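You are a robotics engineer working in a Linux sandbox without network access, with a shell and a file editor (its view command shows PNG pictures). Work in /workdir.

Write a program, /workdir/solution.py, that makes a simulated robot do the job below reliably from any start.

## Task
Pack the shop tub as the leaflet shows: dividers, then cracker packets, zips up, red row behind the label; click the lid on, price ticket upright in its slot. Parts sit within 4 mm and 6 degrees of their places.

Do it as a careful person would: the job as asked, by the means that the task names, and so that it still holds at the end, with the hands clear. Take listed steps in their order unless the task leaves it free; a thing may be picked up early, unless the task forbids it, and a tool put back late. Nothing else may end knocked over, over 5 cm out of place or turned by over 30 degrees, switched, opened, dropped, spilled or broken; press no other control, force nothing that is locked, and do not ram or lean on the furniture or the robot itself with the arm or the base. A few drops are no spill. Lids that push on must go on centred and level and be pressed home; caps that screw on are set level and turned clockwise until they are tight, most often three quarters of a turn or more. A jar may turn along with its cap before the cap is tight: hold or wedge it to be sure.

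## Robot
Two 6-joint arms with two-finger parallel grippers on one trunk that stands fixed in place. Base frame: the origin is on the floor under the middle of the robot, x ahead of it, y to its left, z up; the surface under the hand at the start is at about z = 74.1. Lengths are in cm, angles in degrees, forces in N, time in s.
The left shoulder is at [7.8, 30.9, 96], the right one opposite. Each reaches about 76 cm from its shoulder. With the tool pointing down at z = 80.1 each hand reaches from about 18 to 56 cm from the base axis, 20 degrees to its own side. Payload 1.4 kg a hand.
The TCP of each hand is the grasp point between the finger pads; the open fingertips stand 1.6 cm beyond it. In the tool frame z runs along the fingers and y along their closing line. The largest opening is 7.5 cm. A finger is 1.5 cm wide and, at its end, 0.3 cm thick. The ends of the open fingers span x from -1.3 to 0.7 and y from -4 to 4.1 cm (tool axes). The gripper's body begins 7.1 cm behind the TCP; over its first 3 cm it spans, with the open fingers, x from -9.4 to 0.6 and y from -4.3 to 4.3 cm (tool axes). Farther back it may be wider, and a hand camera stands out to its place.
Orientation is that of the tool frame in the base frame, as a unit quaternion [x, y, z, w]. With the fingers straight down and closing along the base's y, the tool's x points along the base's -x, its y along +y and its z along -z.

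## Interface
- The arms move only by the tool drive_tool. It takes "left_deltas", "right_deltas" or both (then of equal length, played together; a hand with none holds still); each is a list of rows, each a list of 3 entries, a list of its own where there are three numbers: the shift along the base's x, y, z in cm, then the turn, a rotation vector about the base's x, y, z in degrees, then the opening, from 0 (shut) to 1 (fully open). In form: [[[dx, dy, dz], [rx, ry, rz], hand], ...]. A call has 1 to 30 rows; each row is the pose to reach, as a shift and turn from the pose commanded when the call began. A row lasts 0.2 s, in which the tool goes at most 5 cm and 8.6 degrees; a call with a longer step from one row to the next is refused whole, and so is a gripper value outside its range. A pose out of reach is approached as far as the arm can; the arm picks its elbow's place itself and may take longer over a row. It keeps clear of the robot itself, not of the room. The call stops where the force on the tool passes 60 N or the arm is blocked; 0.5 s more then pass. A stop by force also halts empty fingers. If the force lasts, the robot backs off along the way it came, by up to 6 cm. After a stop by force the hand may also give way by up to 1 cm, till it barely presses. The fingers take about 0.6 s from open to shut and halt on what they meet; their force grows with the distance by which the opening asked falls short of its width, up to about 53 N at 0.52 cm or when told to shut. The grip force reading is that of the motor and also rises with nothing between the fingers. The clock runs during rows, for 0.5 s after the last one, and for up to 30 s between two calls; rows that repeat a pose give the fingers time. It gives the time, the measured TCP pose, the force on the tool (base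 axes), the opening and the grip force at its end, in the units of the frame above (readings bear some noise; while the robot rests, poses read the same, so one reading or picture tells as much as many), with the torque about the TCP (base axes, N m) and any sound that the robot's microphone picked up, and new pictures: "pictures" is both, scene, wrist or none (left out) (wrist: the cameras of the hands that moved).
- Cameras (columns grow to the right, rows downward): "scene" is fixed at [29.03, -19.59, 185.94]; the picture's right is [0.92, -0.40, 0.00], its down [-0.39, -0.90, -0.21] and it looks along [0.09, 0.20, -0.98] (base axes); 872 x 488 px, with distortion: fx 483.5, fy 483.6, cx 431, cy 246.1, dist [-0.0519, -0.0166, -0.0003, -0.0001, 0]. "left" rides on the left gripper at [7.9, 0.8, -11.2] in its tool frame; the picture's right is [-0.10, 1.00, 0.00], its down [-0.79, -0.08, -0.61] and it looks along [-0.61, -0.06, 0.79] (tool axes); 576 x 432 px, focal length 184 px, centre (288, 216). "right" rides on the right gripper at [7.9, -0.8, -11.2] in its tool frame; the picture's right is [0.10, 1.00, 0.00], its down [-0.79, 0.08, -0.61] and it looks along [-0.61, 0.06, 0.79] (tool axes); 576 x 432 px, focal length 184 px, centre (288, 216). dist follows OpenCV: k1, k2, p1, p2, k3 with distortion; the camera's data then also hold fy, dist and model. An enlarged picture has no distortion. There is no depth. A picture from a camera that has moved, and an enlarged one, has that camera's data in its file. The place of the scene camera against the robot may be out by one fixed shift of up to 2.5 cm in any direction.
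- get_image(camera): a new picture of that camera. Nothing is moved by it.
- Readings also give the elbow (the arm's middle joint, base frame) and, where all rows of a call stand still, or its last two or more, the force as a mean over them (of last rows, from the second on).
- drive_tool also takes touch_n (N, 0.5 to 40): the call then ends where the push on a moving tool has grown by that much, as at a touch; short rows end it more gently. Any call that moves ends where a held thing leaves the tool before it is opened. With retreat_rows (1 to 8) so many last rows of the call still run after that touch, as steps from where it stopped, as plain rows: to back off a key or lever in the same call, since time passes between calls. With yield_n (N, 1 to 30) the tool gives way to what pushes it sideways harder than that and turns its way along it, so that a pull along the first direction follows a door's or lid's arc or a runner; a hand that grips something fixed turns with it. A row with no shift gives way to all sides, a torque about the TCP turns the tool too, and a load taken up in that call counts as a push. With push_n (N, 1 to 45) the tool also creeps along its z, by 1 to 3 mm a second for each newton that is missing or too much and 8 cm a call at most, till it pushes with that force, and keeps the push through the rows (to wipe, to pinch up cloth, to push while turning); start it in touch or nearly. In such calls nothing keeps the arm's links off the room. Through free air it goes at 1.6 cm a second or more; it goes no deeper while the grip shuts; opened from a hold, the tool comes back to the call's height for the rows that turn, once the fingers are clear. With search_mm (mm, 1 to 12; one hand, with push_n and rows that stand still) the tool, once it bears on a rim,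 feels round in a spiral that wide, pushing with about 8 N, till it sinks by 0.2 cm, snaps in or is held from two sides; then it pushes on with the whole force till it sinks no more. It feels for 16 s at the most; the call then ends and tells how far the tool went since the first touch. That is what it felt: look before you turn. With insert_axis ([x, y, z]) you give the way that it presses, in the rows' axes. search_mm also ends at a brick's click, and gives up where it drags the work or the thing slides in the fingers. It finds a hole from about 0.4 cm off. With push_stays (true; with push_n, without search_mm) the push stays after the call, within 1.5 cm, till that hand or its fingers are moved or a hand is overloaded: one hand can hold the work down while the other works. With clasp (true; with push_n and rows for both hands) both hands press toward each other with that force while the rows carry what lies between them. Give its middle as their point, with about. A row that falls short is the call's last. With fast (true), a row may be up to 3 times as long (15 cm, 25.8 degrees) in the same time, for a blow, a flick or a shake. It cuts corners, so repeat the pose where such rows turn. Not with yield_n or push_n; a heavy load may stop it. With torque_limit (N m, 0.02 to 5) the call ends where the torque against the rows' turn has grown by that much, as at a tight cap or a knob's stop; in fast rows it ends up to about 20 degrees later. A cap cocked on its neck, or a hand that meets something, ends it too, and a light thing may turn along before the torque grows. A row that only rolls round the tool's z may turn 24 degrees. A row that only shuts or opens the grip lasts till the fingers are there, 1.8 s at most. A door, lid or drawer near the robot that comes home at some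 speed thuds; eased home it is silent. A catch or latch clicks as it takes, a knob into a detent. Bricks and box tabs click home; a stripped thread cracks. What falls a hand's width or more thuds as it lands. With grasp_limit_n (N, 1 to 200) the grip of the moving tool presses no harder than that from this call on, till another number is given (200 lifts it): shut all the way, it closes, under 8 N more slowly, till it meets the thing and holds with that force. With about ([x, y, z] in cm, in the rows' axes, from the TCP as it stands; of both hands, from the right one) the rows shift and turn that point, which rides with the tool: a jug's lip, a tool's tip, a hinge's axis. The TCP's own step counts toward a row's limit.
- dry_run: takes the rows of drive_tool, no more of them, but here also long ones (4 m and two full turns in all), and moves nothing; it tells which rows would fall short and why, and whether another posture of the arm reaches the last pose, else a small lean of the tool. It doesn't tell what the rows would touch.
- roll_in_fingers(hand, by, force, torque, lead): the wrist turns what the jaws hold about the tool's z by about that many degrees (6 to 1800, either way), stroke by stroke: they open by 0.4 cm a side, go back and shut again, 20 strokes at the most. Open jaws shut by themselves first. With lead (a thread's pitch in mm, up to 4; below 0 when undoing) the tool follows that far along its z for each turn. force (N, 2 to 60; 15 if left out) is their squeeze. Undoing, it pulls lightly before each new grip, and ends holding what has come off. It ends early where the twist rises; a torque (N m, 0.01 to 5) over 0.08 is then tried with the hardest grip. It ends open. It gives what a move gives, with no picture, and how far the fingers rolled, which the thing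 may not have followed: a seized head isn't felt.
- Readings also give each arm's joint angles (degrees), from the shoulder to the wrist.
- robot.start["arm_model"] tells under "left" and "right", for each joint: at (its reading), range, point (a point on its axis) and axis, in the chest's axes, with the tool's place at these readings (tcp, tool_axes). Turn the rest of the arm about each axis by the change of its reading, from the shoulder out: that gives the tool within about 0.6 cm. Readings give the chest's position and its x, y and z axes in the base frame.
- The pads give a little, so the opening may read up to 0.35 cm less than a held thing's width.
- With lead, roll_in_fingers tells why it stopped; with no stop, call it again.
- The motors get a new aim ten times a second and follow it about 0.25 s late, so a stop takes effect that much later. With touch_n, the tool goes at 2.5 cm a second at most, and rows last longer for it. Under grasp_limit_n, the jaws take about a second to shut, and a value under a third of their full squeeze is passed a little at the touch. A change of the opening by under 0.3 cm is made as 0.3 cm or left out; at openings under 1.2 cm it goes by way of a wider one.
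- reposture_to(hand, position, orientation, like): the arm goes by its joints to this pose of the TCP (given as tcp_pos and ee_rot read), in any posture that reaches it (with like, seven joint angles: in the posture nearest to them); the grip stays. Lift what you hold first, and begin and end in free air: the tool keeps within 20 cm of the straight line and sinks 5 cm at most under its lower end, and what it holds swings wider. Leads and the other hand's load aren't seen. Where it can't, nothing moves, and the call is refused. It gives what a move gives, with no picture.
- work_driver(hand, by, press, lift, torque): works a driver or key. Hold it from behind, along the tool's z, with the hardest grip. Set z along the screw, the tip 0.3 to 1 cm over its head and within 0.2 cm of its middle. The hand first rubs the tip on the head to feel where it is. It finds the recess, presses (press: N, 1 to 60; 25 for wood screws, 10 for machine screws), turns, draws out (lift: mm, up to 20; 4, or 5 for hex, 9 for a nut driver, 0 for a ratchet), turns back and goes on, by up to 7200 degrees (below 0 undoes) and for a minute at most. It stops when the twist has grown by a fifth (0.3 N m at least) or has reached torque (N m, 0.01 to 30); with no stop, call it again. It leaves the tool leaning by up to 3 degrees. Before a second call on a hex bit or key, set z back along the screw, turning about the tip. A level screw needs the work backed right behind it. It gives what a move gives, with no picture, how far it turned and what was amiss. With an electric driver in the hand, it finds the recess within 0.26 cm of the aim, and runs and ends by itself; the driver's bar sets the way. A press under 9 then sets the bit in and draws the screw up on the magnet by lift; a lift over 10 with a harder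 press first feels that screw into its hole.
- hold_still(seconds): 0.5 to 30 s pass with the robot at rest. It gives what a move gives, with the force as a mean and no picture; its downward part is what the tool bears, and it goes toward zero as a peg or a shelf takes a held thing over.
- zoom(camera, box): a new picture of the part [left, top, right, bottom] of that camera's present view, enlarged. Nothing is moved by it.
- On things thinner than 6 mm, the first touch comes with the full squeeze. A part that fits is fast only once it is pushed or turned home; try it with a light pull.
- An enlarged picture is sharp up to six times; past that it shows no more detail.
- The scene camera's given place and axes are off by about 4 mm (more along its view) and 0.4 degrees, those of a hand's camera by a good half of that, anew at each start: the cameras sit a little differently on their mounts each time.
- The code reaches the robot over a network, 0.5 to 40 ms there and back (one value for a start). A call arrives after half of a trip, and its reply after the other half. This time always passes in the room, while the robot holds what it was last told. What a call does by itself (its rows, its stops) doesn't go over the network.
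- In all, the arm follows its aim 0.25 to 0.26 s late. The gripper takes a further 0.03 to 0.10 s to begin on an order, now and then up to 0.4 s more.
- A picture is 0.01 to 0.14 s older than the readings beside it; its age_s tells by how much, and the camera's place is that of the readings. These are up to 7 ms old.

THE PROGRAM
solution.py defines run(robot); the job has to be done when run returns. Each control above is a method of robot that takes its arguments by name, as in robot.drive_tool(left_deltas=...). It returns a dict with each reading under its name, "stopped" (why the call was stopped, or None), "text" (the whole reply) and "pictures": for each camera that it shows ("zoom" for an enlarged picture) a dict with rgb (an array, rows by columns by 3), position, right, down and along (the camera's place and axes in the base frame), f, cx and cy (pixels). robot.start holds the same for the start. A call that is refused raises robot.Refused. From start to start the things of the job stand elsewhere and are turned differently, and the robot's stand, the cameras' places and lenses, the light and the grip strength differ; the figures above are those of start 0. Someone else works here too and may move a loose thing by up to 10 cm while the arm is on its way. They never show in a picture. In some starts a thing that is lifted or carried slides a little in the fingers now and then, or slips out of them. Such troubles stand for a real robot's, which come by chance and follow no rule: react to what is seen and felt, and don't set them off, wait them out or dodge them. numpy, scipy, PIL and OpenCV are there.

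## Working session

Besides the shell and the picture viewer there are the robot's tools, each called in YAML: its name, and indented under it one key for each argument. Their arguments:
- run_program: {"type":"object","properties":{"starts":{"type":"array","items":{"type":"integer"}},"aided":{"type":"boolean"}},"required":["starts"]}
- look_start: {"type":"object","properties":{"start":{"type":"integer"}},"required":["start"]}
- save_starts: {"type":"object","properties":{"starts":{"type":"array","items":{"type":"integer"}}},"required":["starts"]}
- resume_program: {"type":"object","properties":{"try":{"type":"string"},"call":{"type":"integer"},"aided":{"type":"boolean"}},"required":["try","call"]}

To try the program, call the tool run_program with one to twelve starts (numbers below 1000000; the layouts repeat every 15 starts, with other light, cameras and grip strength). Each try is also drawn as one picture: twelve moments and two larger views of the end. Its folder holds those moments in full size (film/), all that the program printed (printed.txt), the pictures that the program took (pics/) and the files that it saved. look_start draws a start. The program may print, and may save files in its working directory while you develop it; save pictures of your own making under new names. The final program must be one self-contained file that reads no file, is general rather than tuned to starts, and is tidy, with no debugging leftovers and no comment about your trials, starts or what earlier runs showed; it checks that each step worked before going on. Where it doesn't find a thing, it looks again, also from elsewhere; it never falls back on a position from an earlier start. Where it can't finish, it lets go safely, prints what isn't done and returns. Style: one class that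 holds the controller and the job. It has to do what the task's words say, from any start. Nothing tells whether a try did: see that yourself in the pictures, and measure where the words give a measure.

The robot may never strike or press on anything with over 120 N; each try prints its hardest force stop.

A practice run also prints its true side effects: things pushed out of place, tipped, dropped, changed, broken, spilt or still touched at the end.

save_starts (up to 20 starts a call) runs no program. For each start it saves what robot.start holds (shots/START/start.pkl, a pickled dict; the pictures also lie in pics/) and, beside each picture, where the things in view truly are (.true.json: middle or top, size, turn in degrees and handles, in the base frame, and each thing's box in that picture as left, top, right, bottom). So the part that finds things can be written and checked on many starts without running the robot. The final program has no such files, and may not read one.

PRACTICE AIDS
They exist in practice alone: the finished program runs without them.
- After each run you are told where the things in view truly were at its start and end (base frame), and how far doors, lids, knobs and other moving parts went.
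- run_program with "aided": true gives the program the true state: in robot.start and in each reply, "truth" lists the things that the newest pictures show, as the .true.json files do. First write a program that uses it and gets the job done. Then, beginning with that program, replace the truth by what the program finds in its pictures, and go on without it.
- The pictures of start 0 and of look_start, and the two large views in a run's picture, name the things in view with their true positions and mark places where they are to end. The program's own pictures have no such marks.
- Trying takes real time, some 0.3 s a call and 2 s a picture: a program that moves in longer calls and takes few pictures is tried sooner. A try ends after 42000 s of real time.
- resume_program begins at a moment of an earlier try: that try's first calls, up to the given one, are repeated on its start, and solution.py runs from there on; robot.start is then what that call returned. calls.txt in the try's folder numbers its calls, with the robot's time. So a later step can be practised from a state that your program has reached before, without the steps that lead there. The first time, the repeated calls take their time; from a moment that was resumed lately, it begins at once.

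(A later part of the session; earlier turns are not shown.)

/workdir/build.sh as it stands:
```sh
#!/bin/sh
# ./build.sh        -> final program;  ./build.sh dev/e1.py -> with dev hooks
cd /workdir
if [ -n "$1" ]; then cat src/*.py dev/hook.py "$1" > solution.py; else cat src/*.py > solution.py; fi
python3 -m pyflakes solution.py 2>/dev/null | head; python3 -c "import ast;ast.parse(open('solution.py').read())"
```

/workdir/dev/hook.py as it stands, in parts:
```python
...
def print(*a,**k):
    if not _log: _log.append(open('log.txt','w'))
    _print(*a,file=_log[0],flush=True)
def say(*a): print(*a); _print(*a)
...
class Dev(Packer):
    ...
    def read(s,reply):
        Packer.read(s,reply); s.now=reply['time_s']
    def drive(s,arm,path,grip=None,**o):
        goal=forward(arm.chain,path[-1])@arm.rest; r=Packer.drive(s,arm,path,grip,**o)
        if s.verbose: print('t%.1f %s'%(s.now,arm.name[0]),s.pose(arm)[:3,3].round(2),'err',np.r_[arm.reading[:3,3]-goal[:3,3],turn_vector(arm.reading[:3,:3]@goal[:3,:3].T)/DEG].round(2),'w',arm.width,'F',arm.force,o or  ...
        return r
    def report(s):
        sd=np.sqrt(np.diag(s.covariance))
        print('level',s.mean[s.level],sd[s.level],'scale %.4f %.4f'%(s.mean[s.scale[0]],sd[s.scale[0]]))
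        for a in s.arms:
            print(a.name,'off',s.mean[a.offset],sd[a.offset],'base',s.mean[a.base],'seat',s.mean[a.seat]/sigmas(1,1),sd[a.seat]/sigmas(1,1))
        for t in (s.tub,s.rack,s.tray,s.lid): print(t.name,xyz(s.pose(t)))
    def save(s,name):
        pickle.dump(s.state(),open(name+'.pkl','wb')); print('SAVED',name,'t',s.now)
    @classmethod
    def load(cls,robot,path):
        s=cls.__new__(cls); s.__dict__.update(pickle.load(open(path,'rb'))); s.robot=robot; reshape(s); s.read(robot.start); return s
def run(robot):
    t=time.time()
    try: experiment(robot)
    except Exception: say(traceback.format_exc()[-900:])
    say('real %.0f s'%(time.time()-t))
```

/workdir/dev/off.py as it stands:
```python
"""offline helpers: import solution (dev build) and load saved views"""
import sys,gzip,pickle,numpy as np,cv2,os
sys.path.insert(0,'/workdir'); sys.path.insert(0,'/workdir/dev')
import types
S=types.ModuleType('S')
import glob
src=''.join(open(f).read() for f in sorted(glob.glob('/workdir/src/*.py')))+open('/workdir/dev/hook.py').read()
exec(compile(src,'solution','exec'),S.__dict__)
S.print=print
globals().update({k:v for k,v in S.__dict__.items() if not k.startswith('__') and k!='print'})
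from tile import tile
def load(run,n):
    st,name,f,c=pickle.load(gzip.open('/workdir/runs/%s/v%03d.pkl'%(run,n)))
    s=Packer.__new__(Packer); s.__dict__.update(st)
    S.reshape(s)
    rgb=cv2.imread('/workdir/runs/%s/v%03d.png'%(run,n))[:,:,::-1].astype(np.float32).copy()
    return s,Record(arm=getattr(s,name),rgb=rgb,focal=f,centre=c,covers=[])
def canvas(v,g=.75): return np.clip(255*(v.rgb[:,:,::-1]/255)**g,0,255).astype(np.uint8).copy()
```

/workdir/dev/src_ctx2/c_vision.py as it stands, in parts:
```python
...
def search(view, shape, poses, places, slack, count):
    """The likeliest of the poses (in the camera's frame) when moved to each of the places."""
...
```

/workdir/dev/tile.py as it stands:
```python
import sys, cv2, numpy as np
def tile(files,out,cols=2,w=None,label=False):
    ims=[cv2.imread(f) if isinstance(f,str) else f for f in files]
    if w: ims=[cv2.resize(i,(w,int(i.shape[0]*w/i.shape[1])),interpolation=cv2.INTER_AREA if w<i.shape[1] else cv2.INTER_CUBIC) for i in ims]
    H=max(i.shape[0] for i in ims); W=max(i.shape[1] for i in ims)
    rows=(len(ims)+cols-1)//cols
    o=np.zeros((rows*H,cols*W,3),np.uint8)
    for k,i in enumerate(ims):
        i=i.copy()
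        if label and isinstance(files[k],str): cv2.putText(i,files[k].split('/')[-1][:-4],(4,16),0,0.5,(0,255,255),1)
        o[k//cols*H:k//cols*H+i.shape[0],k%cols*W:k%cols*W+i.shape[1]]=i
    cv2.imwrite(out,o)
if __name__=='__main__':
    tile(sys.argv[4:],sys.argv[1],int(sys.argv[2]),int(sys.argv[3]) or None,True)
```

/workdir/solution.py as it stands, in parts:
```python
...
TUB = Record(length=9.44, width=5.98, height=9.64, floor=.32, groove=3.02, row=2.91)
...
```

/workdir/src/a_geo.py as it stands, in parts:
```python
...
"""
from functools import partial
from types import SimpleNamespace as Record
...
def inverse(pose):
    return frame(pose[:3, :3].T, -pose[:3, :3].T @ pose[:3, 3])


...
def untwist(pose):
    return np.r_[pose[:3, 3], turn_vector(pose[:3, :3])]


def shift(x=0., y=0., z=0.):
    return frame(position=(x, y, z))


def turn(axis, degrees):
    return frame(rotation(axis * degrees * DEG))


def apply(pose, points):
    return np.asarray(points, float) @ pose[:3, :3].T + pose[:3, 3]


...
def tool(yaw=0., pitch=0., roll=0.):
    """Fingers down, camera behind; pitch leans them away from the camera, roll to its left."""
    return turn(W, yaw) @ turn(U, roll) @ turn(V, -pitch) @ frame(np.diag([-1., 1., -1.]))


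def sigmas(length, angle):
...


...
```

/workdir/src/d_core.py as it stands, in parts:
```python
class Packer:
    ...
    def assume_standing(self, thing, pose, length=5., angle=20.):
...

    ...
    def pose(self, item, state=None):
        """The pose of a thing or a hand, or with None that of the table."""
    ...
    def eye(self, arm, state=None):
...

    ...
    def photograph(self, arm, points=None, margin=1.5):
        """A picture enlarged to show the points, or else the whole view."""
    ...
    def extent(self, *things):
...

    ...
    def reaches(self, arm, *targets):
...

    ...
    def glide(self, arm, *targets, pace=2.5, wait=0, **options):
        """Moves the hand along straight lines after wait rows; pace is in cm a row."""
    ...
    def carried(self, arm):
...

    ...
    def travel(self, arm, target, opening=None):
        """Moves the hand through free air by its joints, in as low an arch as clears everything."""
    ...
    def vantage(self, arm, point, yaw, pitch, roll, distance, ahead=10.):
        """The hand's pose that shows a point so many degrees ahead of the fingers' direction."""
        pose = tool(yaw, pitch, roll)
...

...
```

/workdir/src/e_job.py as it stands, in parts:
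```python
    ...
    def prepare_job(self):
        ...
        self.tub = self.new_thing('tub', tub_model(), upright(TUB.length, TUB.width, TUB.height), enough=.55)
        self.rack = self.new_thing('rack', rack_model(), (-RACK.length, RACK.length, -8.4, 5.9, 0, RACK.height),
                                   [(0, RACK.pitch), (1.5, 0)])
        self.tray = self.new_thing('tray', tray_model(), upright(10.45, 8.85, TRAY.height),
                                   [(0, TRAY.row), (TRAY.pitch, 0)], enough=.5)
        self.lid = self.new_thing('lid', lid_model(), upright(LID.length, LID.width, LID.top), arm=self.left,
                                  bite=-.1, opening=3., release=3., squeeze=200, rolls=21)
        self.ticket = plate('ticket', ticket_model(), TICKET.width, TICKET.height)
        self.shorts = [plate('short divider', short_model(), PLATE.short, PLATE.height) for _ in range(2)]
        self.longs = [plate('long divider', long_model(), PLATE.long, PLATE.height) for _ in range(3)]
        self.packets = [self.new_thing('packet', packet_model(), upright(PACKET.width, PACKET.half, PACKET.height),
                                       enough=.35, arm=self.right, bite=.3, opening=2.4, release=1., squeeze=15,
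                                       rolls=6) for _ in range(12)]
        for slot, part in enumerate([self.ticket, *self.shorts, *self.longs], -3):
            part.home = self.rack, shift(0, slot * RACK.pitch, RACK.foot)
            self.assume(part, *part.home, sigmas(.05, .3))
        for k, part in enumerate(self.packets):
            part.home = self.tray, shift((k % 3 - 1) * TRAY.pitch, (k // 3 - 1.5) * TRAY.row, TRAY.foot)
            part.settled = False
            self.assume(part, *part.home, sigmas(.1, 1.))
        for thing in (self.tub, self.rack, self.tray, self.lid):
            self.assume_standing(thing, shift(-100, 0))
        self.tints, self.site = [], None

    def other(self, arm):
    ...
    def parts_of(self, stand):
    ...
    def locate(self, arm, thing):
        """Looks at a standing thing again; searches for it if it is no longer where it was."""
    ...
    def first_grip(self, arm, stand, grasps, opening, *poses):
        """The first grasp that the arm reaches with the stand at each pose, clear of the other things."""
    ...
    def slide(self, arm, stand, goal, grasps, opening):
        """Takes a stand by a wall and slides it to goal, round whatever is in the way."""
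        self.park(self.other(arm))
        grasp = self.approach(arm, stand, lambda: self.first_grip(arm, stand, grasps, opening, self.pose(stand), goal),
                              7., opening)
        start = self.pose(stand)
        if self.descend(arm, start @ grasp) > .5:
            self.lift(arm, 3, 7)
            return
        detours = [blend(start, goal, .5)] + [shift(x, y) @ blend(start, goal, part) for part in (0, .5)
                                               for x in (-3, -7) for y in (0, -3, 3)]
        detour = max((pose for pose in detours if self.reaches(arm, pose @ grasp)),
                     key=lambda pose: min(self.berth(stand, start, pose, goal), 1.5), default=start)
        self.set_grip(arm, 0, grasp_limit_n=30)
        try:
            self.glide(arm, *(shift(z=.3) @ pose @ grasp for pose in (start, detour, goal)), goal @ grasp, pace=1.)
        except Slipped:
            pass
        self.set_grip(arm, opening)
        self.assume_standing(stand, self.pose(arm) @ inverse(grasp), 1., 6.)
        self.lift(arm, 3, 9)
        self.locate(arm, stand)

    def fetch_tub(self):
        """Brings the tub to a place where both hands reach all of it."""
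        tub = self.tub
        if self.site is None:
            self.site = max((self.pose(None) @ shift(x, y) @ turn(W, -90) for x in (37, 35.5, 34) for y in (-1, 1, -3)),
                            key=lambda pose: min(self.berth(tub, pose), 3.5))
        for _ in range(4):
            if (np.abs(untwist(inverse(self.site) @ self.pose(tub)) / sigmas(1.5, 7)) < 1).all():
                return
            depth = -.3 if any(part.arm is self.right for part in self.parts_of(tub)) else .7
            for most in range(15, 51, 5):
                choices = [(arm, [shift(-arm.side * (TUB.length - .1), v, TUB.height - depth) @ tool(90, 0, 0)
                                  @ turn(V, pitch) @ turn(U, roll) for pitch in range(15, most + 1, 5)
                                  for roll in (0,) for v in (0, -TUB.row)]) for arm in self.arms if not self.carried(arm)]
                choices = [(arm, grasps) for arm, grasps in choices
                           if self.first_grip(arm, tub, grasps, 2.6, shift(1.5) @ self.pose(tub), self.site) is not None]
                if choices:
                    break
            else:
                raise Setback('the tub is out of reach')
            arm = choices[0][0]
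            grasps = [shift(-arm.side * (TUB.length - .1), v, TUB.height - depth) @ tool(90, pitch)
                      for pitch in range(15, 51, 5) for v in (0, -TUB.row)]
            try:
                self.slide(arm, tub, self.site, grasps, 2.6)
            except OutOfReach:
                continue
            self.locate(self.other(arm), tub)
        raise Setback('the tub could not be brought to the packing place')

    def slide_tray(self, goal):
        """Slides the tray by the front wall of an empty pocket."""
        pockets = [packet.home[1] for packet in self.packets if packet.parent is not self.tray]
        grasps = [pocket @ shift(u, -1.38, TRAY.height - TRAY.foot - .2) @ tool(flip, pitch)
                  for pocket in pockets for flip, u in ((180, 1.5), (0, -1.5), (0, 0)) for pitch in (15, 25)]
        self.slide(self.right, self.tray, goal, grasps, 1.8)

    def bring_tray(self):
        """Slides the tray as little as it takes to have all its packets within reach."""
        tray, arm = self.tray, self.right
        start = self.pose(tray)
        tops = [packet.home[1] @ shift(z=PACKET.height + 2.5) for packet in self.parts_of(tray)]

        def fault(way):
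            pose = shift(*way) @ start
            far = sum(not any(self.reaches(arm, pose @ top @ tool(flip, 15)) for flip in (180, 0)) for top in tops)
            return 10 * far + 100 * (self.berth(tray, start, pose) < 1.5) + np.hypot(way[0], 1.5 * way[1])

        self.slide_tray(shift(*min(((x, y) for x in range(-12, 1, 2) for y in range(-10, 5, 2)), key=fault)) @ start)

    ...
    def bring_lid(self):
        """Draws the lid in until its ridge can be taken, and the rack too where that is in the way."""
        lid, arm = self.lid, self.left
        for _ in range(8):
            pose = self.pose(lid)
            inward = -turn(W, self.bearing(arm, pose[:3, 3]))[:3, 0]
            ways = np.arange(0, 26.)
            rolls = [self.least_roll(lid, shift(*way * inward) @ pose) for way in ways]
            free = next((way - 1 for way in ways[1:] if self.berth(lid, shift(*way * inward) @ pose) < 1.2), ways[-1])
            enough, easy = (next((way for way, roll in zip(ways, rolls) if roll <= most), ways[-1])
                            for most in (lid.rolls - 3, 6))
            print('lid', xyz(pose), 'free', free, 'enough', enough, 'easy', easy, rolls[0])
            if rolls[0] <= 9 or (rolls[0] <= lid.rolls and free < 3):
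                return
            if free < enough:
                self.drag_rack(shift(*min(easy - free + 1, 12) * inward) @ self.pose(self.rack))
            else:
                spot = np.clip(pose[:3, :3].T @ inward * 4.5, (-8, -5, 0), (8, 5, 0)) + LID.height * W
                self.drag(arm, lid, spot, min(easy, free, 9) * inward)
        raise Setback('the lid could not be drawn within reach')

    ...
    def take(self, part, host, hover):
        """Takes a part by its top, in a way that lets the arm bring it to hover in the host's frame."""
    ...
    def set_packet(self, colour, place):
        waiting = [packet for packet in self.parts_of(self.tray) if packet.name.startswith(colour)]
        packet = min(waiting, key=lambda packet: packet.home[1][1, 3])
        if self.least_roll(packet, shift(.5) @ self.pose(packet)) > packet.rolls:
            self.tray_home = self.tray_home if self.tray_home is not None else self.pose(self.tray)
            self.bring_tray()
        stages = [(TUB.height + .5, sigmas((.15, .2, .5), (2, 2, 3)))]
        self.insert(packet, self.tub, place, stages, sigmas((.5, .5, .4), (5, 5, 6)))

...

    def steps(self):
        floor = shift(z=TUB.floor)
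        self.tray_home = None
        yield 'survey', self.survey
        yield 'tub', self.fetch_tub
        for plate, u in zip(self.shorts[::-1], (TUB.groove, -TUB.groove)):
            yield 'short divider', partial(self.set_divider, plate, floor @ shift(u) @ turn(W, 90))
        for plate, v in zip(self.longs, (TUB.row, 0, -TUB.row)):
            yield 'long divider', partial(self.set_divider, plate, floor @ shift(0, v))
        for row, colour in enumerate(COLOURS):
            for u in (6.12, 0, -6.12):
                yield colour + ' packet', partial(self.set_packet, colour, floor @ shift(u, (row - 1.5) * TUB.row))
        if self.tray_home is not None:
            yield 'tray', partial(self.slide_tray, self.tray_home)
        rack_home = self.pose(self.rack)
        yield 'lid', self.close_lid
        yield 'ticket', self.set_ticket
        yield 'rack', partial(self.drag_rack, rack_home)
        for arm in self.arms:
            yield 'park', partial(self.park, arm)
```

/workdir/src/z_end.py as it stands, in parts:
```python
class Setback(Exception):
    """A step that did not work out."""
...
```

```bash
cd /workdir && rm -rf .git && python3 - <<'EOF'
p='src/e_job.py'; t=open(p).read()
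old=t[t.index("            depth = -.3 if any"):t.index("    def slide_tray")]
new='''            depth = -.3 if any(part.arm is self.right for part in self.parts_of(tub)) else .7
            options = []
            for arm in self.arms:
                grasps = [shift(-arm.side * (TUB.length - .1), v, TUB.height - depth) @ tool(90, pitch)
                          for pitch in range(15, 51, 5) for v in (0, -TUB.row)]
                grasp = self.first_grip(arm, tub, grasps, 2.6, shift(1.) @ self.pose(tub), self.site)
                if grasp is not None and not self.carried(arm):
                    options.append((grasp[2, 2], arm, grasps))
            if not options:
                raise Setback('the tub is out of reach')
            _, arm, grasps = min(options, key=lambda option: option[0])
            with suppress(OutOfReach):
                self.slide(arm, tub, self.site, grasps, 2.6)
                self.locate(self.other(arm), tub)
        raise Setback('the tub could not be brought to the packing place')

'''
t=t.replace(old,new)
t=t.replace("""        try:
            self.glide(arm, *(shift(z=.3) @ pose @ grasp for pose in (start, detour, goal)), goal @ grasp, pace=1.)
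        except Slipped:
            pass
""","""        with suppress(Slipped):
            self.glide(arm, *(shift(z=.3) @ pose @ grasp for pose in (start, detour, goal)), goal @ grasp, pace=1.)
""")
t=t.replace("""                              7., opening)""","""                              max(12 - grasps[0][2, 3], 5), opening)""")
t=t.replace("""            self.assume_standing(thing, shift(-100, 0))
""","""            self.assume_standing(thing, shift(-100, 0))
            thing.origin = None
""")
t=t.replace("""            self.tray_home = self.tray_home if self.tray_home is not None else self.pose(self.tray)
""","").replace("""        start = self.pose(tray)
        tops""","""        start = self.pose(tray)
        tray.origin = start if tray.origin is None else tray.origin
        tops""")
t=t.replace("""            if free < enough:
""","""            if free < enough:
                self.rack.origin = self.pose(self.rack) if self.rack.origin is None else self.rack.origin
""")
t=t.replace("        self.tray_home = None\n","").replace("self.shorts[::-1]","self.shorts")
t=t.replace("""        if self.tray_home is not None:
            yield 'tray', partial(self.slide_tray, self.tray_home)
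        rack_home = self.pose(self.rack)
""","""        yield 'tray', partial(self.put_back, self.tray, self.slide_tray)
""").replace("partial(self.drag_rack, rack_home)","partial(self.put_back, self.rack, self.drag_rack)")
t=t.replace("    def steps(self):","""    def put_back(self, stand, move):
        for _ in range(3):
            if stand.origin is None or (np.abs(untwist(inverse(stand.origin) @ self.pose(stand))) < sigmas(2, 15)).all():
                return
            move(stand.origin)
        raise Setback('the %s is not back in its place' % stand.name)

    def steps(self):""")
open(p,'w').write(t)
p='src/a_geo.py'; t=open(p).read()
t=t.replace("from functools","from contextlib import suppress\nfrom functools"); open(p,'w').write(t)
p='dev/hook.py'; t=open(p).read()
t=t.replace("print('SAVED',name,'t',s.now)","print('SAVED',name,'t',s.now,'call',s.robot.calls)")
t=t.replace("def run(robot):\n    t=time.time()\n    try: experiment(robot)","""class Counting:
    def __init__(s,robot): s.r=robot; s.start=robot.start; s.Refused=robot.Refused; s.calls=0
    def __getattr__(s,k):
        def f(**o): s.calls+=1; return getattr(s.r,k)(**o)
        return f
def resume(robot,run,name):
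    import re
    s=Dev.load(robot,'/workdir/runs/%s/%s.pkl'%(run,name))
    m=re.search(r'SAVED %s t \\S+ call (\\d+)'%name,open('/workdir/runs/%s/log.txt'%run).read()); robot.calls=int(m.group(1)) if m else 0
    return s
def play(s,first=0,last=99):
    for i,(name,step) in enumerate(s.steps()):
        if first<=i<=last:
            print('=== STEP',i,name); s.step=i; step(); s.save('s%02d'%i)
    s.report(); say('done t %.0f pics %d'%(s.now,s.n))
def run(robot):
    t=time.time(); robot=Counting(robot)
    try: experiment(robot)""").replace("say(traceback.format_exc()[-900:])","print(traceback.format_exc()); say(traceback.format_exc()[-300:])")
t=t.replace("'F',arm.force,o or '',r or '')","'F',arm.force,{k:v for k,v in o.items() if k!='insert_axis'} or '',(r or '')[:75],s.heard)")
open(p,'w').write(t)
EOF
cat > dev/e1.py <<'EOF'
def experiment(robot):
    play(Dev(robot))
EOF
./build.sh dev/e1.py
```

```text
(no output)
```

run_program:
  starts: [8]

```text
start 8: the program ran to its end; ended at 385 s after 245 calls; force stops 0; side effects: shop bag red is still touched; picture: runs/016_start8/film.png
truly, at the start (base frame, cm): shop tub middle [53.6, -8.3, 78.6], turned -115.0 degrees; red cracker packet middle [47.3, -33.0, 78.6], turned -92.0 degrees; red cracker packet middle [57.4, -26.5, 78.6], turned -92.0 degrees; red cracker packet middle [42.2, -39.7, 78.6], turned -92.0 degrees; orange cracker packet middle [42.8, -25.9, 78.6], turned -92.0 degrees; orange cracker packet middle [56.8, -40.3, 78.6], turned -92.0 degrees; orange cracker packet middle [52.2, -33.2, 78.6], turned -92.0 degrees; green cracker packet middle [52.5, -26.3, 78.6], turned -92.0 degrees; green cracker packet middle [42.5, -32.8, 78.6], turned -92.0 degrees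; green cracker packet middle [51.9, -40.1, 78.6], turned -92.0 degrees; white cracker packet middle [57.1, -33.4, 78.6], turned -92.0 degrees; white cracker packet middle [47.6, -26.1, 78.6], turned -92.0 degrees; white cracker packet middle [47.0, -39.9, 78.6], turned -92.0 degrees; short divider middle [55.2, 31.1, 77.0], turned -123.0 degrees; short divider middle [57.3, 29.7, 77.0], turned -123.0 degrees; long divider middle [59.4, 28.3, 77.0], turned -123.0 degrees
truly, at the end (base frame, cm): shop tub middle [37.1, -0.1, 78.6], turned -90.0 degrees; red cracker packet middle [47.3, -33.0, 78.6], turned -92.0 degrees; red cracker packet middle [57.4, -26.5, 78.6], turned -92.0 degrees; red cracker packet middle [32.7, -5.4, 87.7], turned -90.0 degrees; orange cracker packet middle [42.8, -25.9, 78.6], turned -92.0 degrees; orange cracker packet middle [56.8, -40.3, 78.6], turned -92.0 degrees; orange cracker packet middle [52.2, -33.2, 78.6], turned -92.0 degrees; green cracker packet middle [52.5, -26.3, 78.6], turned -92.0 degrees; green cracker packet middle [42.5, -32.8, 78.6], turned -92.0 degrees; green cracker packet middle [51.9, -40.1, 78.6], turned -92.0 degrees; white cracker packet middle [57.1, -33.4, 78.6], turned -92.0 degrees; white cracker packet middle [47.6, -26.1, 78.6], turned -92.0 degrees; white cracker packet middle [47.0, -39.9, 78.6], turned -92.0 degrees; short divider middle [37.1, -3.2, 76.8], turned 179.0 degrees; short divider middle [37.2, 3.0, 76.8], turned 180.0 degrees; long divider middle [40.0, -0.1, 76.8], turned 89.0 degrees
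ace, stages, sigmas((.5, .5, .4), (5, 5, 6)))
    ~~~~~~~~~~~^^^^^^^^^^^^^^^^^^^^^^^^^^^^^^^^^^^^^^^^^^^^^^^^^^^^^^^^^^^^^^^^^^
  File "solution.py", line 1243, in insert
    raise Setback('the %s does not go into its place' % part.name)
<run_path>.Setback: the red packet does not go into its place

real 497 s
```

```bash
cd /workdir/runs/016_start8 && grep -n "TINTS" log.txt | cut -c1-400; grep -c . log.txt; grep "STEP\|miss\|FAIL\|SAVED\|stopped" log.txt | cut -c1-170 | head -90
```

```text
23:TINTS ogrwrwgogrwo [[3.5, 0.0], [-6.2, -3.0], [5.9, 2.0], [-2.7, 1.5], [5.0, 2.0], [-2.6, 1.5], [-6.1, -2.6], [4.5, -0.8], [-6.0, -2.8], [4.5, 1.7], [-2.8, 1.2], [2.9, -0.6]] [0.85 0.91 0.88 1.21 1.28 1.26 1.36 1.37 1.34 1.32 1.31 1.28]
385
=== STEP 0 survey
SAVED s00 t 93.0 call 49
=== STEP 1 tub
SAVED s01 t 118.0 call 62
=== STEP 2 short divider
   miss [-0.16 -0.14 -0.3  -1.11  0.27 -0.17] own [-0.01  0.01 -0.09 -0.15  0.14  0.09] True
   miss [-0.    0.02 -0.02  0.09  0.06 -0.18] own [ 0.01  0.01 -0.09 -0.18  0.17  0.04] True
   miss [-0.09 -0.01  0.23  0.13  0.06 -0.06] own [-0.01  0.01 -0.08 -0.11  0.18  0.03] True
  v039 l track short divider FAIL sc 0.62 n 21 sur 0.0 d [-0.01  0.01  0.03  0.08 -0.    0.01] f 217
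   miss [-0.02  0.01 -0.02  0.19  0.1  -0.07] own [-0.01  0.01 -0.08 -0.11  0.18  0.02] True
   miss [-0.05  0.12 -0.02  1.31 -0.44  0.01] own [-0.05  0.12 -0.02  1.31 -0.44  0.01] True
SAVED s02 t 157.1 call 87
=== STEP 3 short divider
   miss [ 0.11 -0.02 -0.15 -0.52  0.43 -0.23] own [-0.01  0.01 -0.16  0.02  0.36 -0.05] True
   miss [-0.07 -0.07  0.02  0.1   0.16 -0.02] own [ 0.02  0.01 -0.16  0.01  0.28 -0.01] True
  v049 l track short divider FAIL sc 0.55 n 19 sur 0.0 d [0.05 0.01 0.   0.02 0.14 0.05] f 221
   miss [-0.08 -0.08  0.04 -0.1   0.15 -0.01] own [ 0.02  0.01 -0.17 -0.01  0.28 -0.02] True
   miss [-0.06  0.05  0.08  1.67 -0.12  0.27] own [-0.06  0.05  0.08  1.67 -0.12  0.27] True
SAVED s03 t 187.4 call 107
=== STEP 4 long divider
   miss [ 0.19 -0.13 -0.01  0.08 -0.88  0.65] own [ 0.03 -0.01 -0.14 -0.09 -0.3   0.33] True
   miss [ 0.11  0.01 -0.27 -0.21 -0.2   0.05] own [ 0.04 -0.02 -0.14 -0.13 -0.28  0.36] True
   miss [-0.1  -0.04  0.19 -0.24  0.31 -0.31] own [ 0.03 -0.02 -0.14 -0.15 -0.2   0.37] True
   miss [-0.03 -0.02  0.04  0.08  0.1  -0.31] own [ 0.04 -0.02 -0.14 -0.13 -0.17  0.34] True
   miss [-0.03  0.06 -0.04  0.58 -0.09 -0.71] own [-0.03  0.06 -0.04  0.58 -0.09 -0.71] True
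SAVED s04 t 223.0 call 131
=== STEP 5 long divider
   miss [ 0.21 -0.15 -0.15 -0.5  -0.58  0.58] own [ 0.08 -0.   -0.23 -0.06 -0.37  0.26] True
  v069 l track long divider FAIL sc 0.63 n 40 sur 0.1 d [-0.05  0.01 -0.03  0.08  1.11 -0.03] f 295
   miss [-0.06  0.03 -0.14  0.22  0.03 -0.11] own [ 0.08 -0.01 -0.23 -0.1  -0.4   0.29] True
   miss [-0.06 -0.03  0.06  0.06  0.19 -0.32] own [ 0.06 -0.   -0.25 -0.09 -0.37  0.28] True
   miss [ 0.    0.08  0.12 -0.11  0.13 -0.26] own [ 0.07 -0.   -0.25 -0.1  -0.35  0.26] True
   miss [ 0.05  0.34 -0.04  3.01  0.2  -0.34] own [ 0.05  0.34 -0.04  3.01  0.2  -0.34] True
   miss [-0.07 -0.19  0.09  0.31  0.16  0.53] own [-0.02 -0.01 -0.06 -0.03 -0.1   0.27] True
   miss [ 0.08 -0.05  0.17 -0.13 -0.04  0.17] own [-0.01 -0.   -0.07  0.05 -0.11  0.27] True
   miss [-0.05 -0.14  0.02 -0.   -0.13  0.04] own [-0.01 -0.   -0.07  0.07 -0.11  0.27] True
   miss [-0.08 -0.09 -0.    0.41  0.07 -0.11] own [-0.08 -0.09 -0.    0.41  0.07 -0.11] True
SAVED s05 t 287.9 call 176
=== STEP 6 long divider
   miss [-0.07 -0.04 -0.21 -0.29  0.07  0.47] own [-0.2  -0.02 -0.25 -0.14  0.14  0.25] True
   miss [-0.01  0.05 -0.07  0.12 -0.17 -0.17] own [-0.21 -0.01 -0.27 -0.07  0.17  0.25] True
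   miss [ 0.02 -0.05  0.06 -0.14  0.13 -0.13] own [-0.21 -0.01 -0.28 -0.05  0.17  0.23] True
   miss [-0.01  0.22  0.07  3.31  0.12 -0.18] own [-0.01  0.22  0.07  3.31  0.12 -0.18] True
SAVED s06 t 324.4 call 198
=== STEP 7 red packet
   miss [ 0.31  0.22 -0.04  0.21 -0.28 -0.01] own [-0.04 -0.02  0.04 -0.1   0.55 -0.11] True
  v100 l track red packet FAIL sc 0.38 n 25 sur 0.2 d [-0.27 -0.    0.07  0.01  2.14  0.14] f 553
   miss [-0.14  0.23 -0.    0.65  1.45  0.13] own [-0.29  0.09  0.07  0.56  1.76  0.02] True
   miss [-0.11 -0.01  0.09  0.33  1.32 -0.31] own [-0.3   0.09  0.08  0.64  2.96 -0.06] True
   miss [-0.13 -0.06  0.46 -0.08 -0.55 -0.32] own [-0.44  0.12  0.39  0.81  2.18 -0.41] True
   miss [-0.01 -0.01 -0.25  0.28 -1.09 -0.1 ] own [-0.38  0.15  0.49  1.12  1.4  -0.65] True
t367.9 r [32.42 -7.33 83.07] err [ 0.02  0.    0.47 -0.27 -0.43 -0.16] w 0.42 F [-0.8 -0.1  2.4] {'touch_n': 8} stopped in row 4 (right hand): the force on the tool chang
   miss [ 0.28  0.02  0.56  0.38 -0.96 -0.02] own [-0.22  0.13  0.48  1.04  0.81 -0.54] True
   miss [-0.11  0.01 -0.21 -0.19  0.59  0.06] own [-0.22  0.13  0.53  1.05  1.42 -0.5 ] True
t374.1 r [32.37 -7.39 87.87] err [ 0.   -0.16  5.41  0.51  0.3  -0.24] w 0.34 F [-1.1 -0.9  0.1] {'touch_n': 8} stopped in row 3 (right hand): the force on the tool chang
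  v112 l track red packet FAIL sc 0.30 n 20 sur 0.9 d [-0.52  0.17  0.05  0.57  1.23  0.07] f 632
   miss [ 0.51  0.08  5.44 -0.02  1.43 -0.02] own [-0.42  0.17  0.59  1.24  2.47 -0.53] True
  v114 l track red packet FAIL sc 0.34 n 22 sur 0.3 d [-0.27  0.04 -0.08  0.1   0.77  0.62] f 553
   miss [-0.8   0.1   0.05  0.17  1.82  0.47] own [-0.86  0.19  0.7   1.35  3.98 -0.53] True
  v116 l track red packet FAIL sc 0.34 n 22 sur 0.1 d [ 0.04  0.01 -0.09  0.1  -0.11  0.28] f 553
   miss [-0.82  0.05  0.05  0.56  3.95 -0.11] own [-1.56  0.26  0.69  1.89  7.62 -0.78] True
  v118 l track red packet FAIL sc 0.38 n 25 sur 0.1 d [ 0.16  0.05 -0.05  0.35 -1.3  -0.02] f 553
   miss [-0.01  0.06 -0.03  0.26 -0.76 -0.3 ] own [-1.56  0.27  0.69  2.02  7.   -0.93] True
t383.2 r [32.19 -7.51 87.71] err [-0.06 -0.1   5.28 -1.24  0.14 -0.6 ] w 0.31 F [ 0.1  0.2 -0.2] {'touch_n': 8} stopped in row 3 (right hand): the force on the tool chang
  v120 l track red packet FAIL sc 0.35 n 23 sur 0.1 d [-0.15  0.03 -0.16  0.16  0.11  0.06] f 632
   miss [ 0.44 -0.11  5.29  0.09 -1.24 -0.29] own [-1.55  0.27  0.74  1.99  7.01 -0.88] True
    print('=== STEP',i,name); s.step=i; step(); s.save('s%02d'%i)
```

```bash
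cd /workdir/runs/016_start8 && sed -n '/STEP 7/,$p' log.txt | cut -c1-150 | head -42; python3 ../../dev/tile.py /workdir/pics/t1.png 3 576 o098.jpg o099.jpg o100.jpg o101.jpg o106.jpg o107.jpg
```

```text
=== STEP 7 red packet
t330.0 l [ 28.1   24.95 106.13] err [ 0.11 -0.01  0.07 -0.02  0.04 -0.08] w 1.2 F [ 0.5 -0.1 -0.8]   
t335.4 r [ 41.37 -40.01  88.23] err [-0.01 -0.    0.05  0.17 -0.09 -0.26] w 2.37 F [0.6 0.1 0. ]   
  v096 r track tray ok sc 0.86 n 214 sur 2.2 d [ 0.25 -0.28 -0.09 -0.23 -0.24 -0.05] f 474
t336.9 r [ 41.29 -40.09  85.89] err [-0.02  0.04  0.1   0.1  -0.13  0.05] w 2.37 F [0.2 0.4 0.7]   
t338.4 r [ 41.35 -40.18  83.24] err [-0.01 -0.06 -0.06 -0.24  0.16  0.15] w 2.37 F [-0.1  0.4  0.3] {'touch_n': 12}  
t340.9 r [ 41.36 -40.27  83.23] err [ 0.   -0.09 -0.02  0.09  0.1  -0.15] w 0.43 F [0.4 0.5 1.9] {'grasp_limit_n': 15}  
t342.4 r [ 41.34 -40.2   89.95] err [-0.01  0.1  -0.28  0.09  0.08  0.01] w 0.43 F [-0.5  0.  -0.7]   
t348.1 r [32.4  -7.25 93.17] err [-0.02 -0.   -0.03 -0.29  0.06  0.22] w 0.43 F [0.  0.7 0.5]   
  v097 l track tub ok sc 0.86 n 166 sur 6.5 d [-0.53 -0.03 -0.51 -0.42  0.43  0.41] f 632
  v098 l track tub ok sc 0.91 n 174 sur 0.2 d [ 0.01  0.   -0.01 -0.02 -0.03 -0.02] f 553
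  v098 l track red packet ok sc 0.38 n 25 sur 0.4 d [-0.1   0.1   0.14  0.19  0.47  0.01] f 553
  v099 r track tub ok sc 0.91 n 106 sur 6.2 d [-0.47 -0.23  0.17 -0.17  0.65  0.07] f 428
  v099 r track red packet ok sc 0.42 n 15 sur 0.1 d [ 0.01  0.02 -0.01  0.09  0.03 -0.05] f 428
   miss [ 0.31  0.22 -0.04  0.21 -0.28 -0.01] own [-0.04 -0.02  0.04 -0.1   0.55 -0.11] True
t350.8 r [32.46 -7.19 93.12] err [ 0.05 -0.02 -0.02  0.3  -0.02  0.09] w 0.43 F [-0.7 -0.2 -1.2]   
  v100 l track tub ok sc 0.91 n 174 sur 0.1 d [ 0.    0.   -0.   -0.01 -0.02 -0.01] f 553
  v100 l track red packet FAIL sc 0.38 n 25 sur 0.2 d [-0.27 -0.    0.07  0.01  2.14  0.14] f 553
  v101 r track tub ok sc 0.98 n 106 sur 1.1 d [-0.18 -0.12  0.03 -0.02  0.14  0.1 ] f 428
  v101 r track red packet ok sc 0.66 n 25 sur 0.5 d [-0.26  0.1   0.02  0.66  1.2   0.14] f 428
   miss [-0.14  0.23 -0.    0.65  1.45  0.13] own [-0.29  0.09  0.07  0.56  1.76  0.02] True
t353.1 r [32.28 -7.05 93.18] err [-0.02  0.04  0.05  0.07 -0.18 -0.1 ] w 0.43 F [ 0.1 -0.9  0.1]   
  v102 l track tub ok sc 0.90 n 172 sur 3.2 d [ 0.11  0.11  0.   -0.01 -0.01 -0.1 ] f 553
  v102 l track red packet ok sc 0.37 n 25 sur 0.1 d [-0.   -0.01  0.04  0.05  0.93 -0.13] f 553
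  v103 r track tub ok sc 0.97 n 106 sur 1.1 d [-0.06 -0.09 -0.01 -0.08  0.03  0.15] f 442
  v103 r track red packet ok sc 0.39 n 14 sur 0.0 d [-0.    0.   -0.   -0.    0.04  0.04] f 442
   miss [-0.11 -0.01  0.09  0.33  1.32 -0.31] own [-0.3   0.09  0.08  0.64  2.96 -0.06] True
t358.9 r [32.26 -6.86 83.1 ] err [-0.07  0.08  0.11  0.03  0.17 -0.05] w 0.42 F [ 0.1 -1.   5.2] {'touch_n': 8}  
  v104 l track tub ok sc 0.84 n 150 sur 0.8 d [ 0.02  0.02  0.   -0.01 -0.01 -0.  ] f 663
  v104 l track red packet ok sc 0.54 n 23 sur 0.4 d [ 0.19  0.03  0.21 -0.01 -1.85 -0.4 ] f 663
  v105 r track tub ok sc 0.78 n 56 sur 0.5 d [-0.3  -0.06  0.01 -0.01  0.09  0.02] f 379
  v105 r track red packet ok sc 0.46 n 16 sur 0.2 d [-0.32  0.04  0.14  0.22  0.95  0.02] f 379
   miss [-0.13 -0.06  0.46 -0.08 -0.55 -0.32] own [-0.44  0.12  0.39  0.81  2.18 -0.41] True
t361.7 r [32.34 -7.14 92.56] err [ 0.03 -0.1  -0.22 -0.15 -0.02 -0.02] w 0.42 F [ 0.8 -0.2 -1.3]   
  v106 l track tub ok sc 0.92 n 176 sur 3.7 d [ 0.23  0.08  0.   -0.   -0.   -0.03] f 553
  v106 l track red packet ok sc 0.37 n 24 sur 0.1 d [ 0.02  0.02  0.05  0.11 -0.17 -0.2 ] f 553
  v107 r track tub ok sc 0.89 n 97 sur 2.2 d [-0.04  0.06  0.13  0.05  0.22 -0.17] f 442
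  v107 r track red packet ok sc 0.75 n 25 sur 0.1 d [-0.   -0.01  0.01 -0.01 -0.02  0.07] f 442
   miss [-0.01 -0.01 -0.25  0.28 -1.09 -0.1 ] own [-0.38  0.15  0.49  1.12  1.4  -0.65] True
t367.9 r [32.42 -7.33 83.07] err [ 0.02  0.    0.47 -0.27 -0.43 -0.16] w 0.42 F [-0.8 -0.1  2.4] {'touch_n': 8} stopped in row 4 (right hand): the for
  v108 l track tub ok sc 0.81 n 146 sur 0.7 d [-0.03  0.02 -0.01  0.    0.01 -0.  ] f 663
  v108 l track red packet ok sc 0.60 n 26 sur 0.4 d [ 0.07 -0.11 -0.03 -0.16 -0.08 -0.02] f 663
```

View /workdir/pics/t1.png

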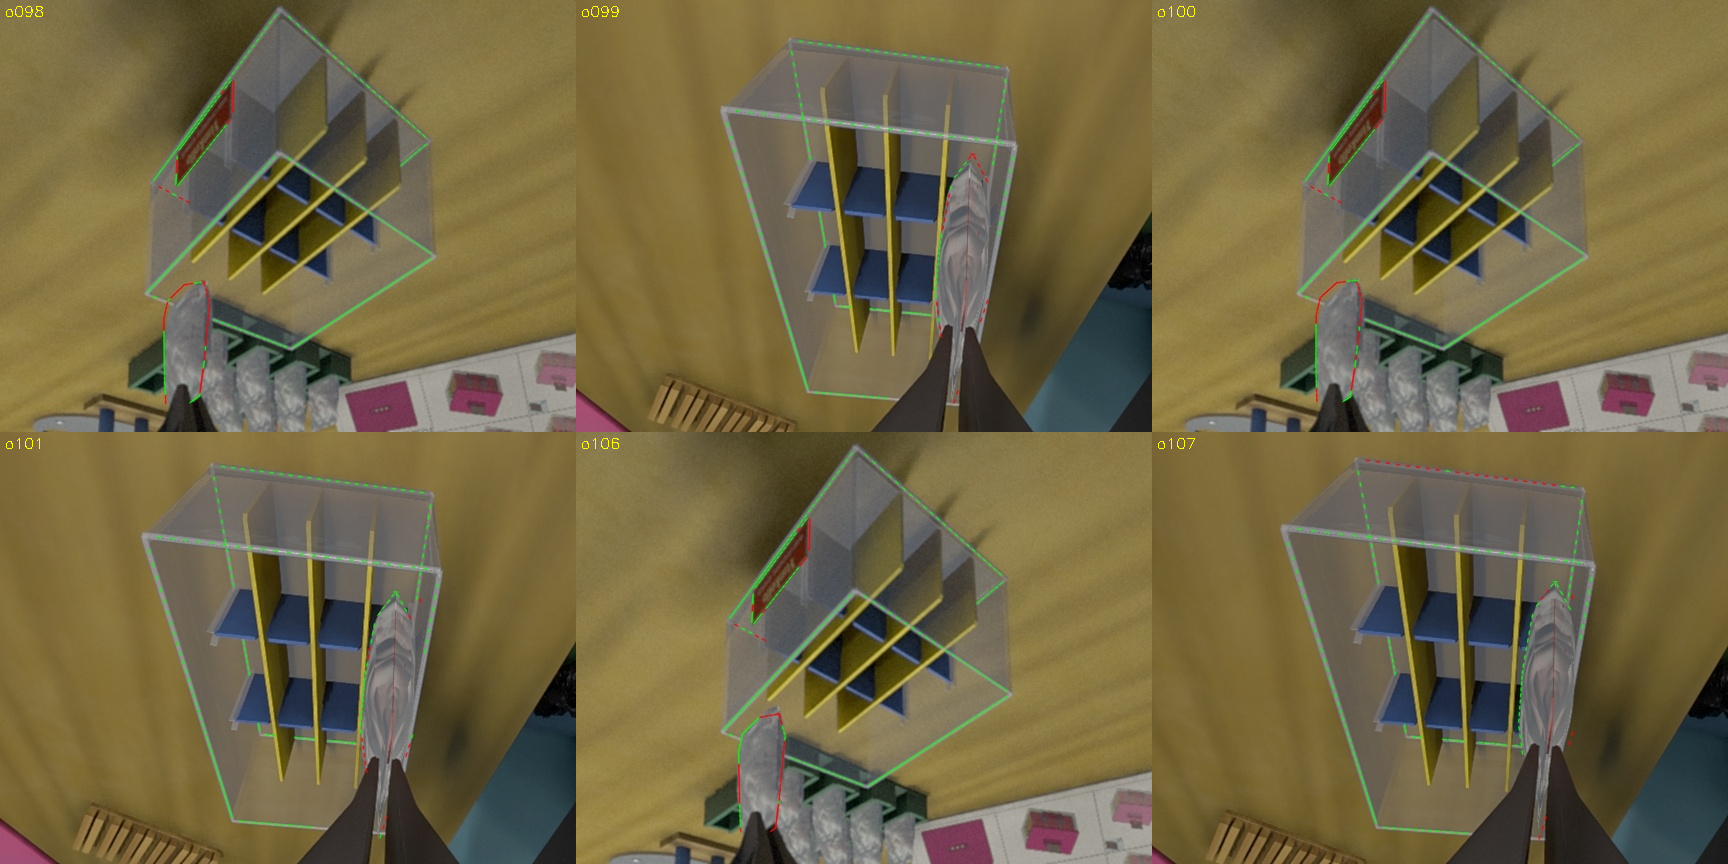

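```bash
cd /workdir/runs && ls 009_start6 | tr '\n' ' ' | cut -c1-300; ls 006_start4/pics | head -30 | tr '\n' ' '; cd ../dev; cat > t3.py <<'EOF'
from off import *
import json,glob
for s in range(15):
    T={}
    for c in('scene','left','right'):
        for t in json.load(open(f'/workdir/shots/{s}/pics/000_{c}.true.json'))['things']: T[t['name']]=t
    k=T['shop tub']['size'][0]/18.875
    print(s,round(k,3),*[(n[:5],(np.array(T[n]['size'])/k).round(2).tolist()) for n in ('shop tub','red cracker packet','long divider','short divider') if n in T], np.round((np.array(T['red cracker packet']['foot_top_z'])-T['shop tub']['foot_top_z'][0])/k,2))
ims=[cv2.imread('/workdir/runs/'+f) for f in ('016_start8/v003.png','016_start8/v008.png','016_start8/v104.png','009_start6/v006.png','009_start6/v005.png','016_start8/v096.png')]
tile(ims,'/workdir/pics/t1.png',3,576)
EOF
python3 t3.py
```

```text
calls.txt film film.png o001.jpg o002.jpg o003.jpg o004.jpg o005.jpg o006.jpg o007.jpg o008.jpg o009.jpg o010.jpg o011.jpg o012.jpg o013.jpg o014.jpg o015.jpg pics printed.txt solution.py survey.pkl v001.pkl v001.png v002.pkl v002.png v003.pkl v003.png v004.pkl v004.png v005.pkl v005.png v006.pkl v0
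000_left.json 000_left.png 000_right.json 000_right.png 000_scene.json 000_scene.png 006_left.json 006_left.png 007_zoom.json 007_zoom.png 010_left.json 010_left.png 011_zoom.json 011_zoom.png 030_right.json 030_right.png 031_zoom.json 031_zoom.png 047_right.json 047_right.png 048_zoom.json 048_zoom.png 057_left.json 057_left.png 058_zoom.json 058_zoom.png 066_scene.json 066_scene.png 0 0.964 ('shop ', [18.88, 11.93, 9.64]) ('red c', [5.39, 1.97, 8.5]) ('long ', [18.15, 0.21, 5.29]) ('short', [11.2, 0.21, 5.29]) [0.62 9.02]
1 0.97 ('shop ', [18.88, 11.96, 9.59]) ('red c', [5.36, 2.06, 8.46]) ('long ', [18.15, 0.21, 5.26]) ('short', [11.24, 0.21, 5.26]) [0.62 9.08]
2 0.991 ('shop ', [18.88, 11.91, 9.59]) ('red c', [5.35, 2.02, 8.48]) ('long ', [18.17, 0.2, 5.35]) ('short', [11.2, 0.2, 5.35]) [0.5  8.98]
3 1.028 ('shop ', [18.88, 11.97, 9.63]) ('red c', [5.45, 2.04, 8.46]) ('long ', [18.19, 0.19, 5.35]) ('short', [11.19, 0.19, 5.35]) [0.58 9.15]
4 0.98 ('shop ', [18.88, 11.94, 9.69]) ('red c', [5.41, 2.04, 8.47]) ('long ', [18.16, 0.2, 5.31]) ('short', [11.22, 0.2, 5.31]) [0.61 9.08]
5 1.033 ('shop ', [18.88, 12.0, 9.68]) ('red c', [5.42, 2.03, 8.52]) ('long ', [18.2, 0.19, 5.32]) ('short', [11.23, 0.19, 5.32]) [0.58 9.  ]
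6 1.001 ('shop ', [18.88, 11.98, 9.69]) ('red c', [5.39, 2.0, 8.49]) ('long ', [18.18, 0.2, 5.29]) ('short', [11.29, 0.2, 5.29]) [0.5  8.99]
7 0.985 ('shop ', [18.88, 11.97, 9.64]) ('red c', [5.38, 2.03, 8.42]) ('long ', [18.16, 0.2, 5.28]) ('short', [11.16, 0.2, 5.28]) [0.61 9.03]
8 1.012 ('shop ', [18.88, 11.96, 9.68]) ('red c', [5.44, 1.98, 8.5]) ('long ', [18.18, 0.2, 5.34]) ('short', [11.27, 0.2, 5.34]) [0.59 9.09]
9 1.033 ('shop ', [18.88, 12.0, 9.68]) ('red c', [5.42, 2.03, 8.52]) ('long ', [18.2, 0.19, 5.32]) ('short', [11.23, 0.19, 5.32]) [0.58 9.1 ]
10 0.97 ('shop ', [18.88, 11.96, 9.59]) ('red c', [5.36, 2.06, 8.46]) ('long ', [18.15, 0.21, 5.26]) ('short', [11.24, 0.21, 5.26]) [0.62 9.08]
11 0.97 ('shop ', [18.88, 11.96, 9.59]) ('red c', [5.36, 2.06, 8.46]) ('long ', [18.15, 0.21, 5.26]) ('short', [11.24, 0.21, 5.26]) [0.62 9.08]
12 0.985 ('shop ', [18.88, 11.97, 9.64]) ('red c', [5.38, 2.03, 8.52]) ('long ', [18.16, 0.2, 5.28]) ('short', [11.26, 0.2, 5.28]) [0.61 9.03]
13 0.98 ('shop ', [18.88, 11.94, 9.59]) ('red c', [5.41, 2.04, 8.47]) ('long ', [18.16, 0.2, 5.31]) ('short', [11.22, 0.2, 5.31]) [0.51 8.98]
14 0.985 ('shop ', [18.88, 11.97, 9.64]) ('red c', [5.38, 2.03, 8.52]) ('long ', [18.16, 0.2, 5.28]) ('short', [11.26, 0.2, 5.28]) [0.61 9.03]
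```

View /workdir/pics/t1.png

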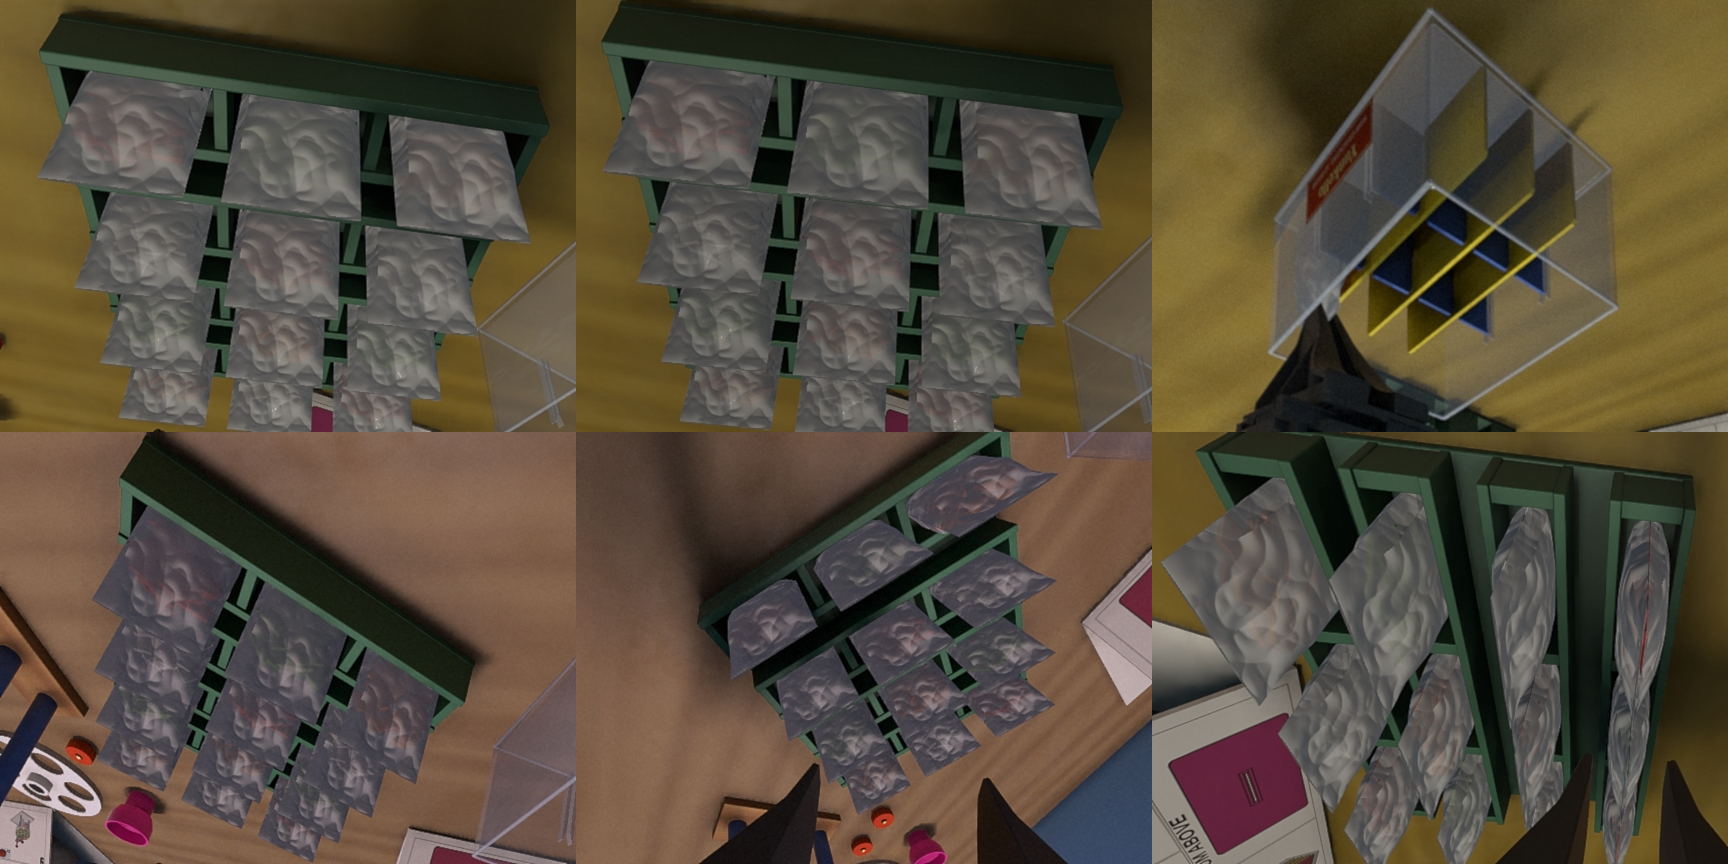

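```bash
cd /workdir && cat > dev/e1.py <<'EOF'
def experiment(robot):
    s=resume(robot,'016_start8','s06'); a=s.right; L=s.left
    p=s.packets[2]; p.bite=.45
    s.locate(L,s.tub)
    s.take(p,s.tub,shift(z=10)); say(a.width)
    spot=s.pose(None)@shift(30,-19,4)
    s.travel(a,shift(z=7)@spot@p.grasp@np.eye(4) if 0 else shift(z=6)@spot@turn(W,-90)@p.grasp)
    for view in ((-75,28,30),(-60,50,34)):
        s.travel(L,s.vantage(L,apply(spot,(0,0,4)),view[0],view[1],0,view[2]+12,8),1.2); s.locate(L,s.tub)
        yaws=[y for y in range(-290,-50,20) if s.reaches(a,spot@turn(W,y)@p.grasp)]; say(yaws)
        for y in yaws[::(1 if view[1]<30 else -2)]:
            s.travel(a,spot@turn(W,y)@p.grasp); s.photograph(L,s.extent(p),1.2)
            if y%80==30: s.photograph(a,s.extent(p),1.2)
    say(s.n)
EOF
./build.sh dev/e1.py
```

```text
(no output)
```

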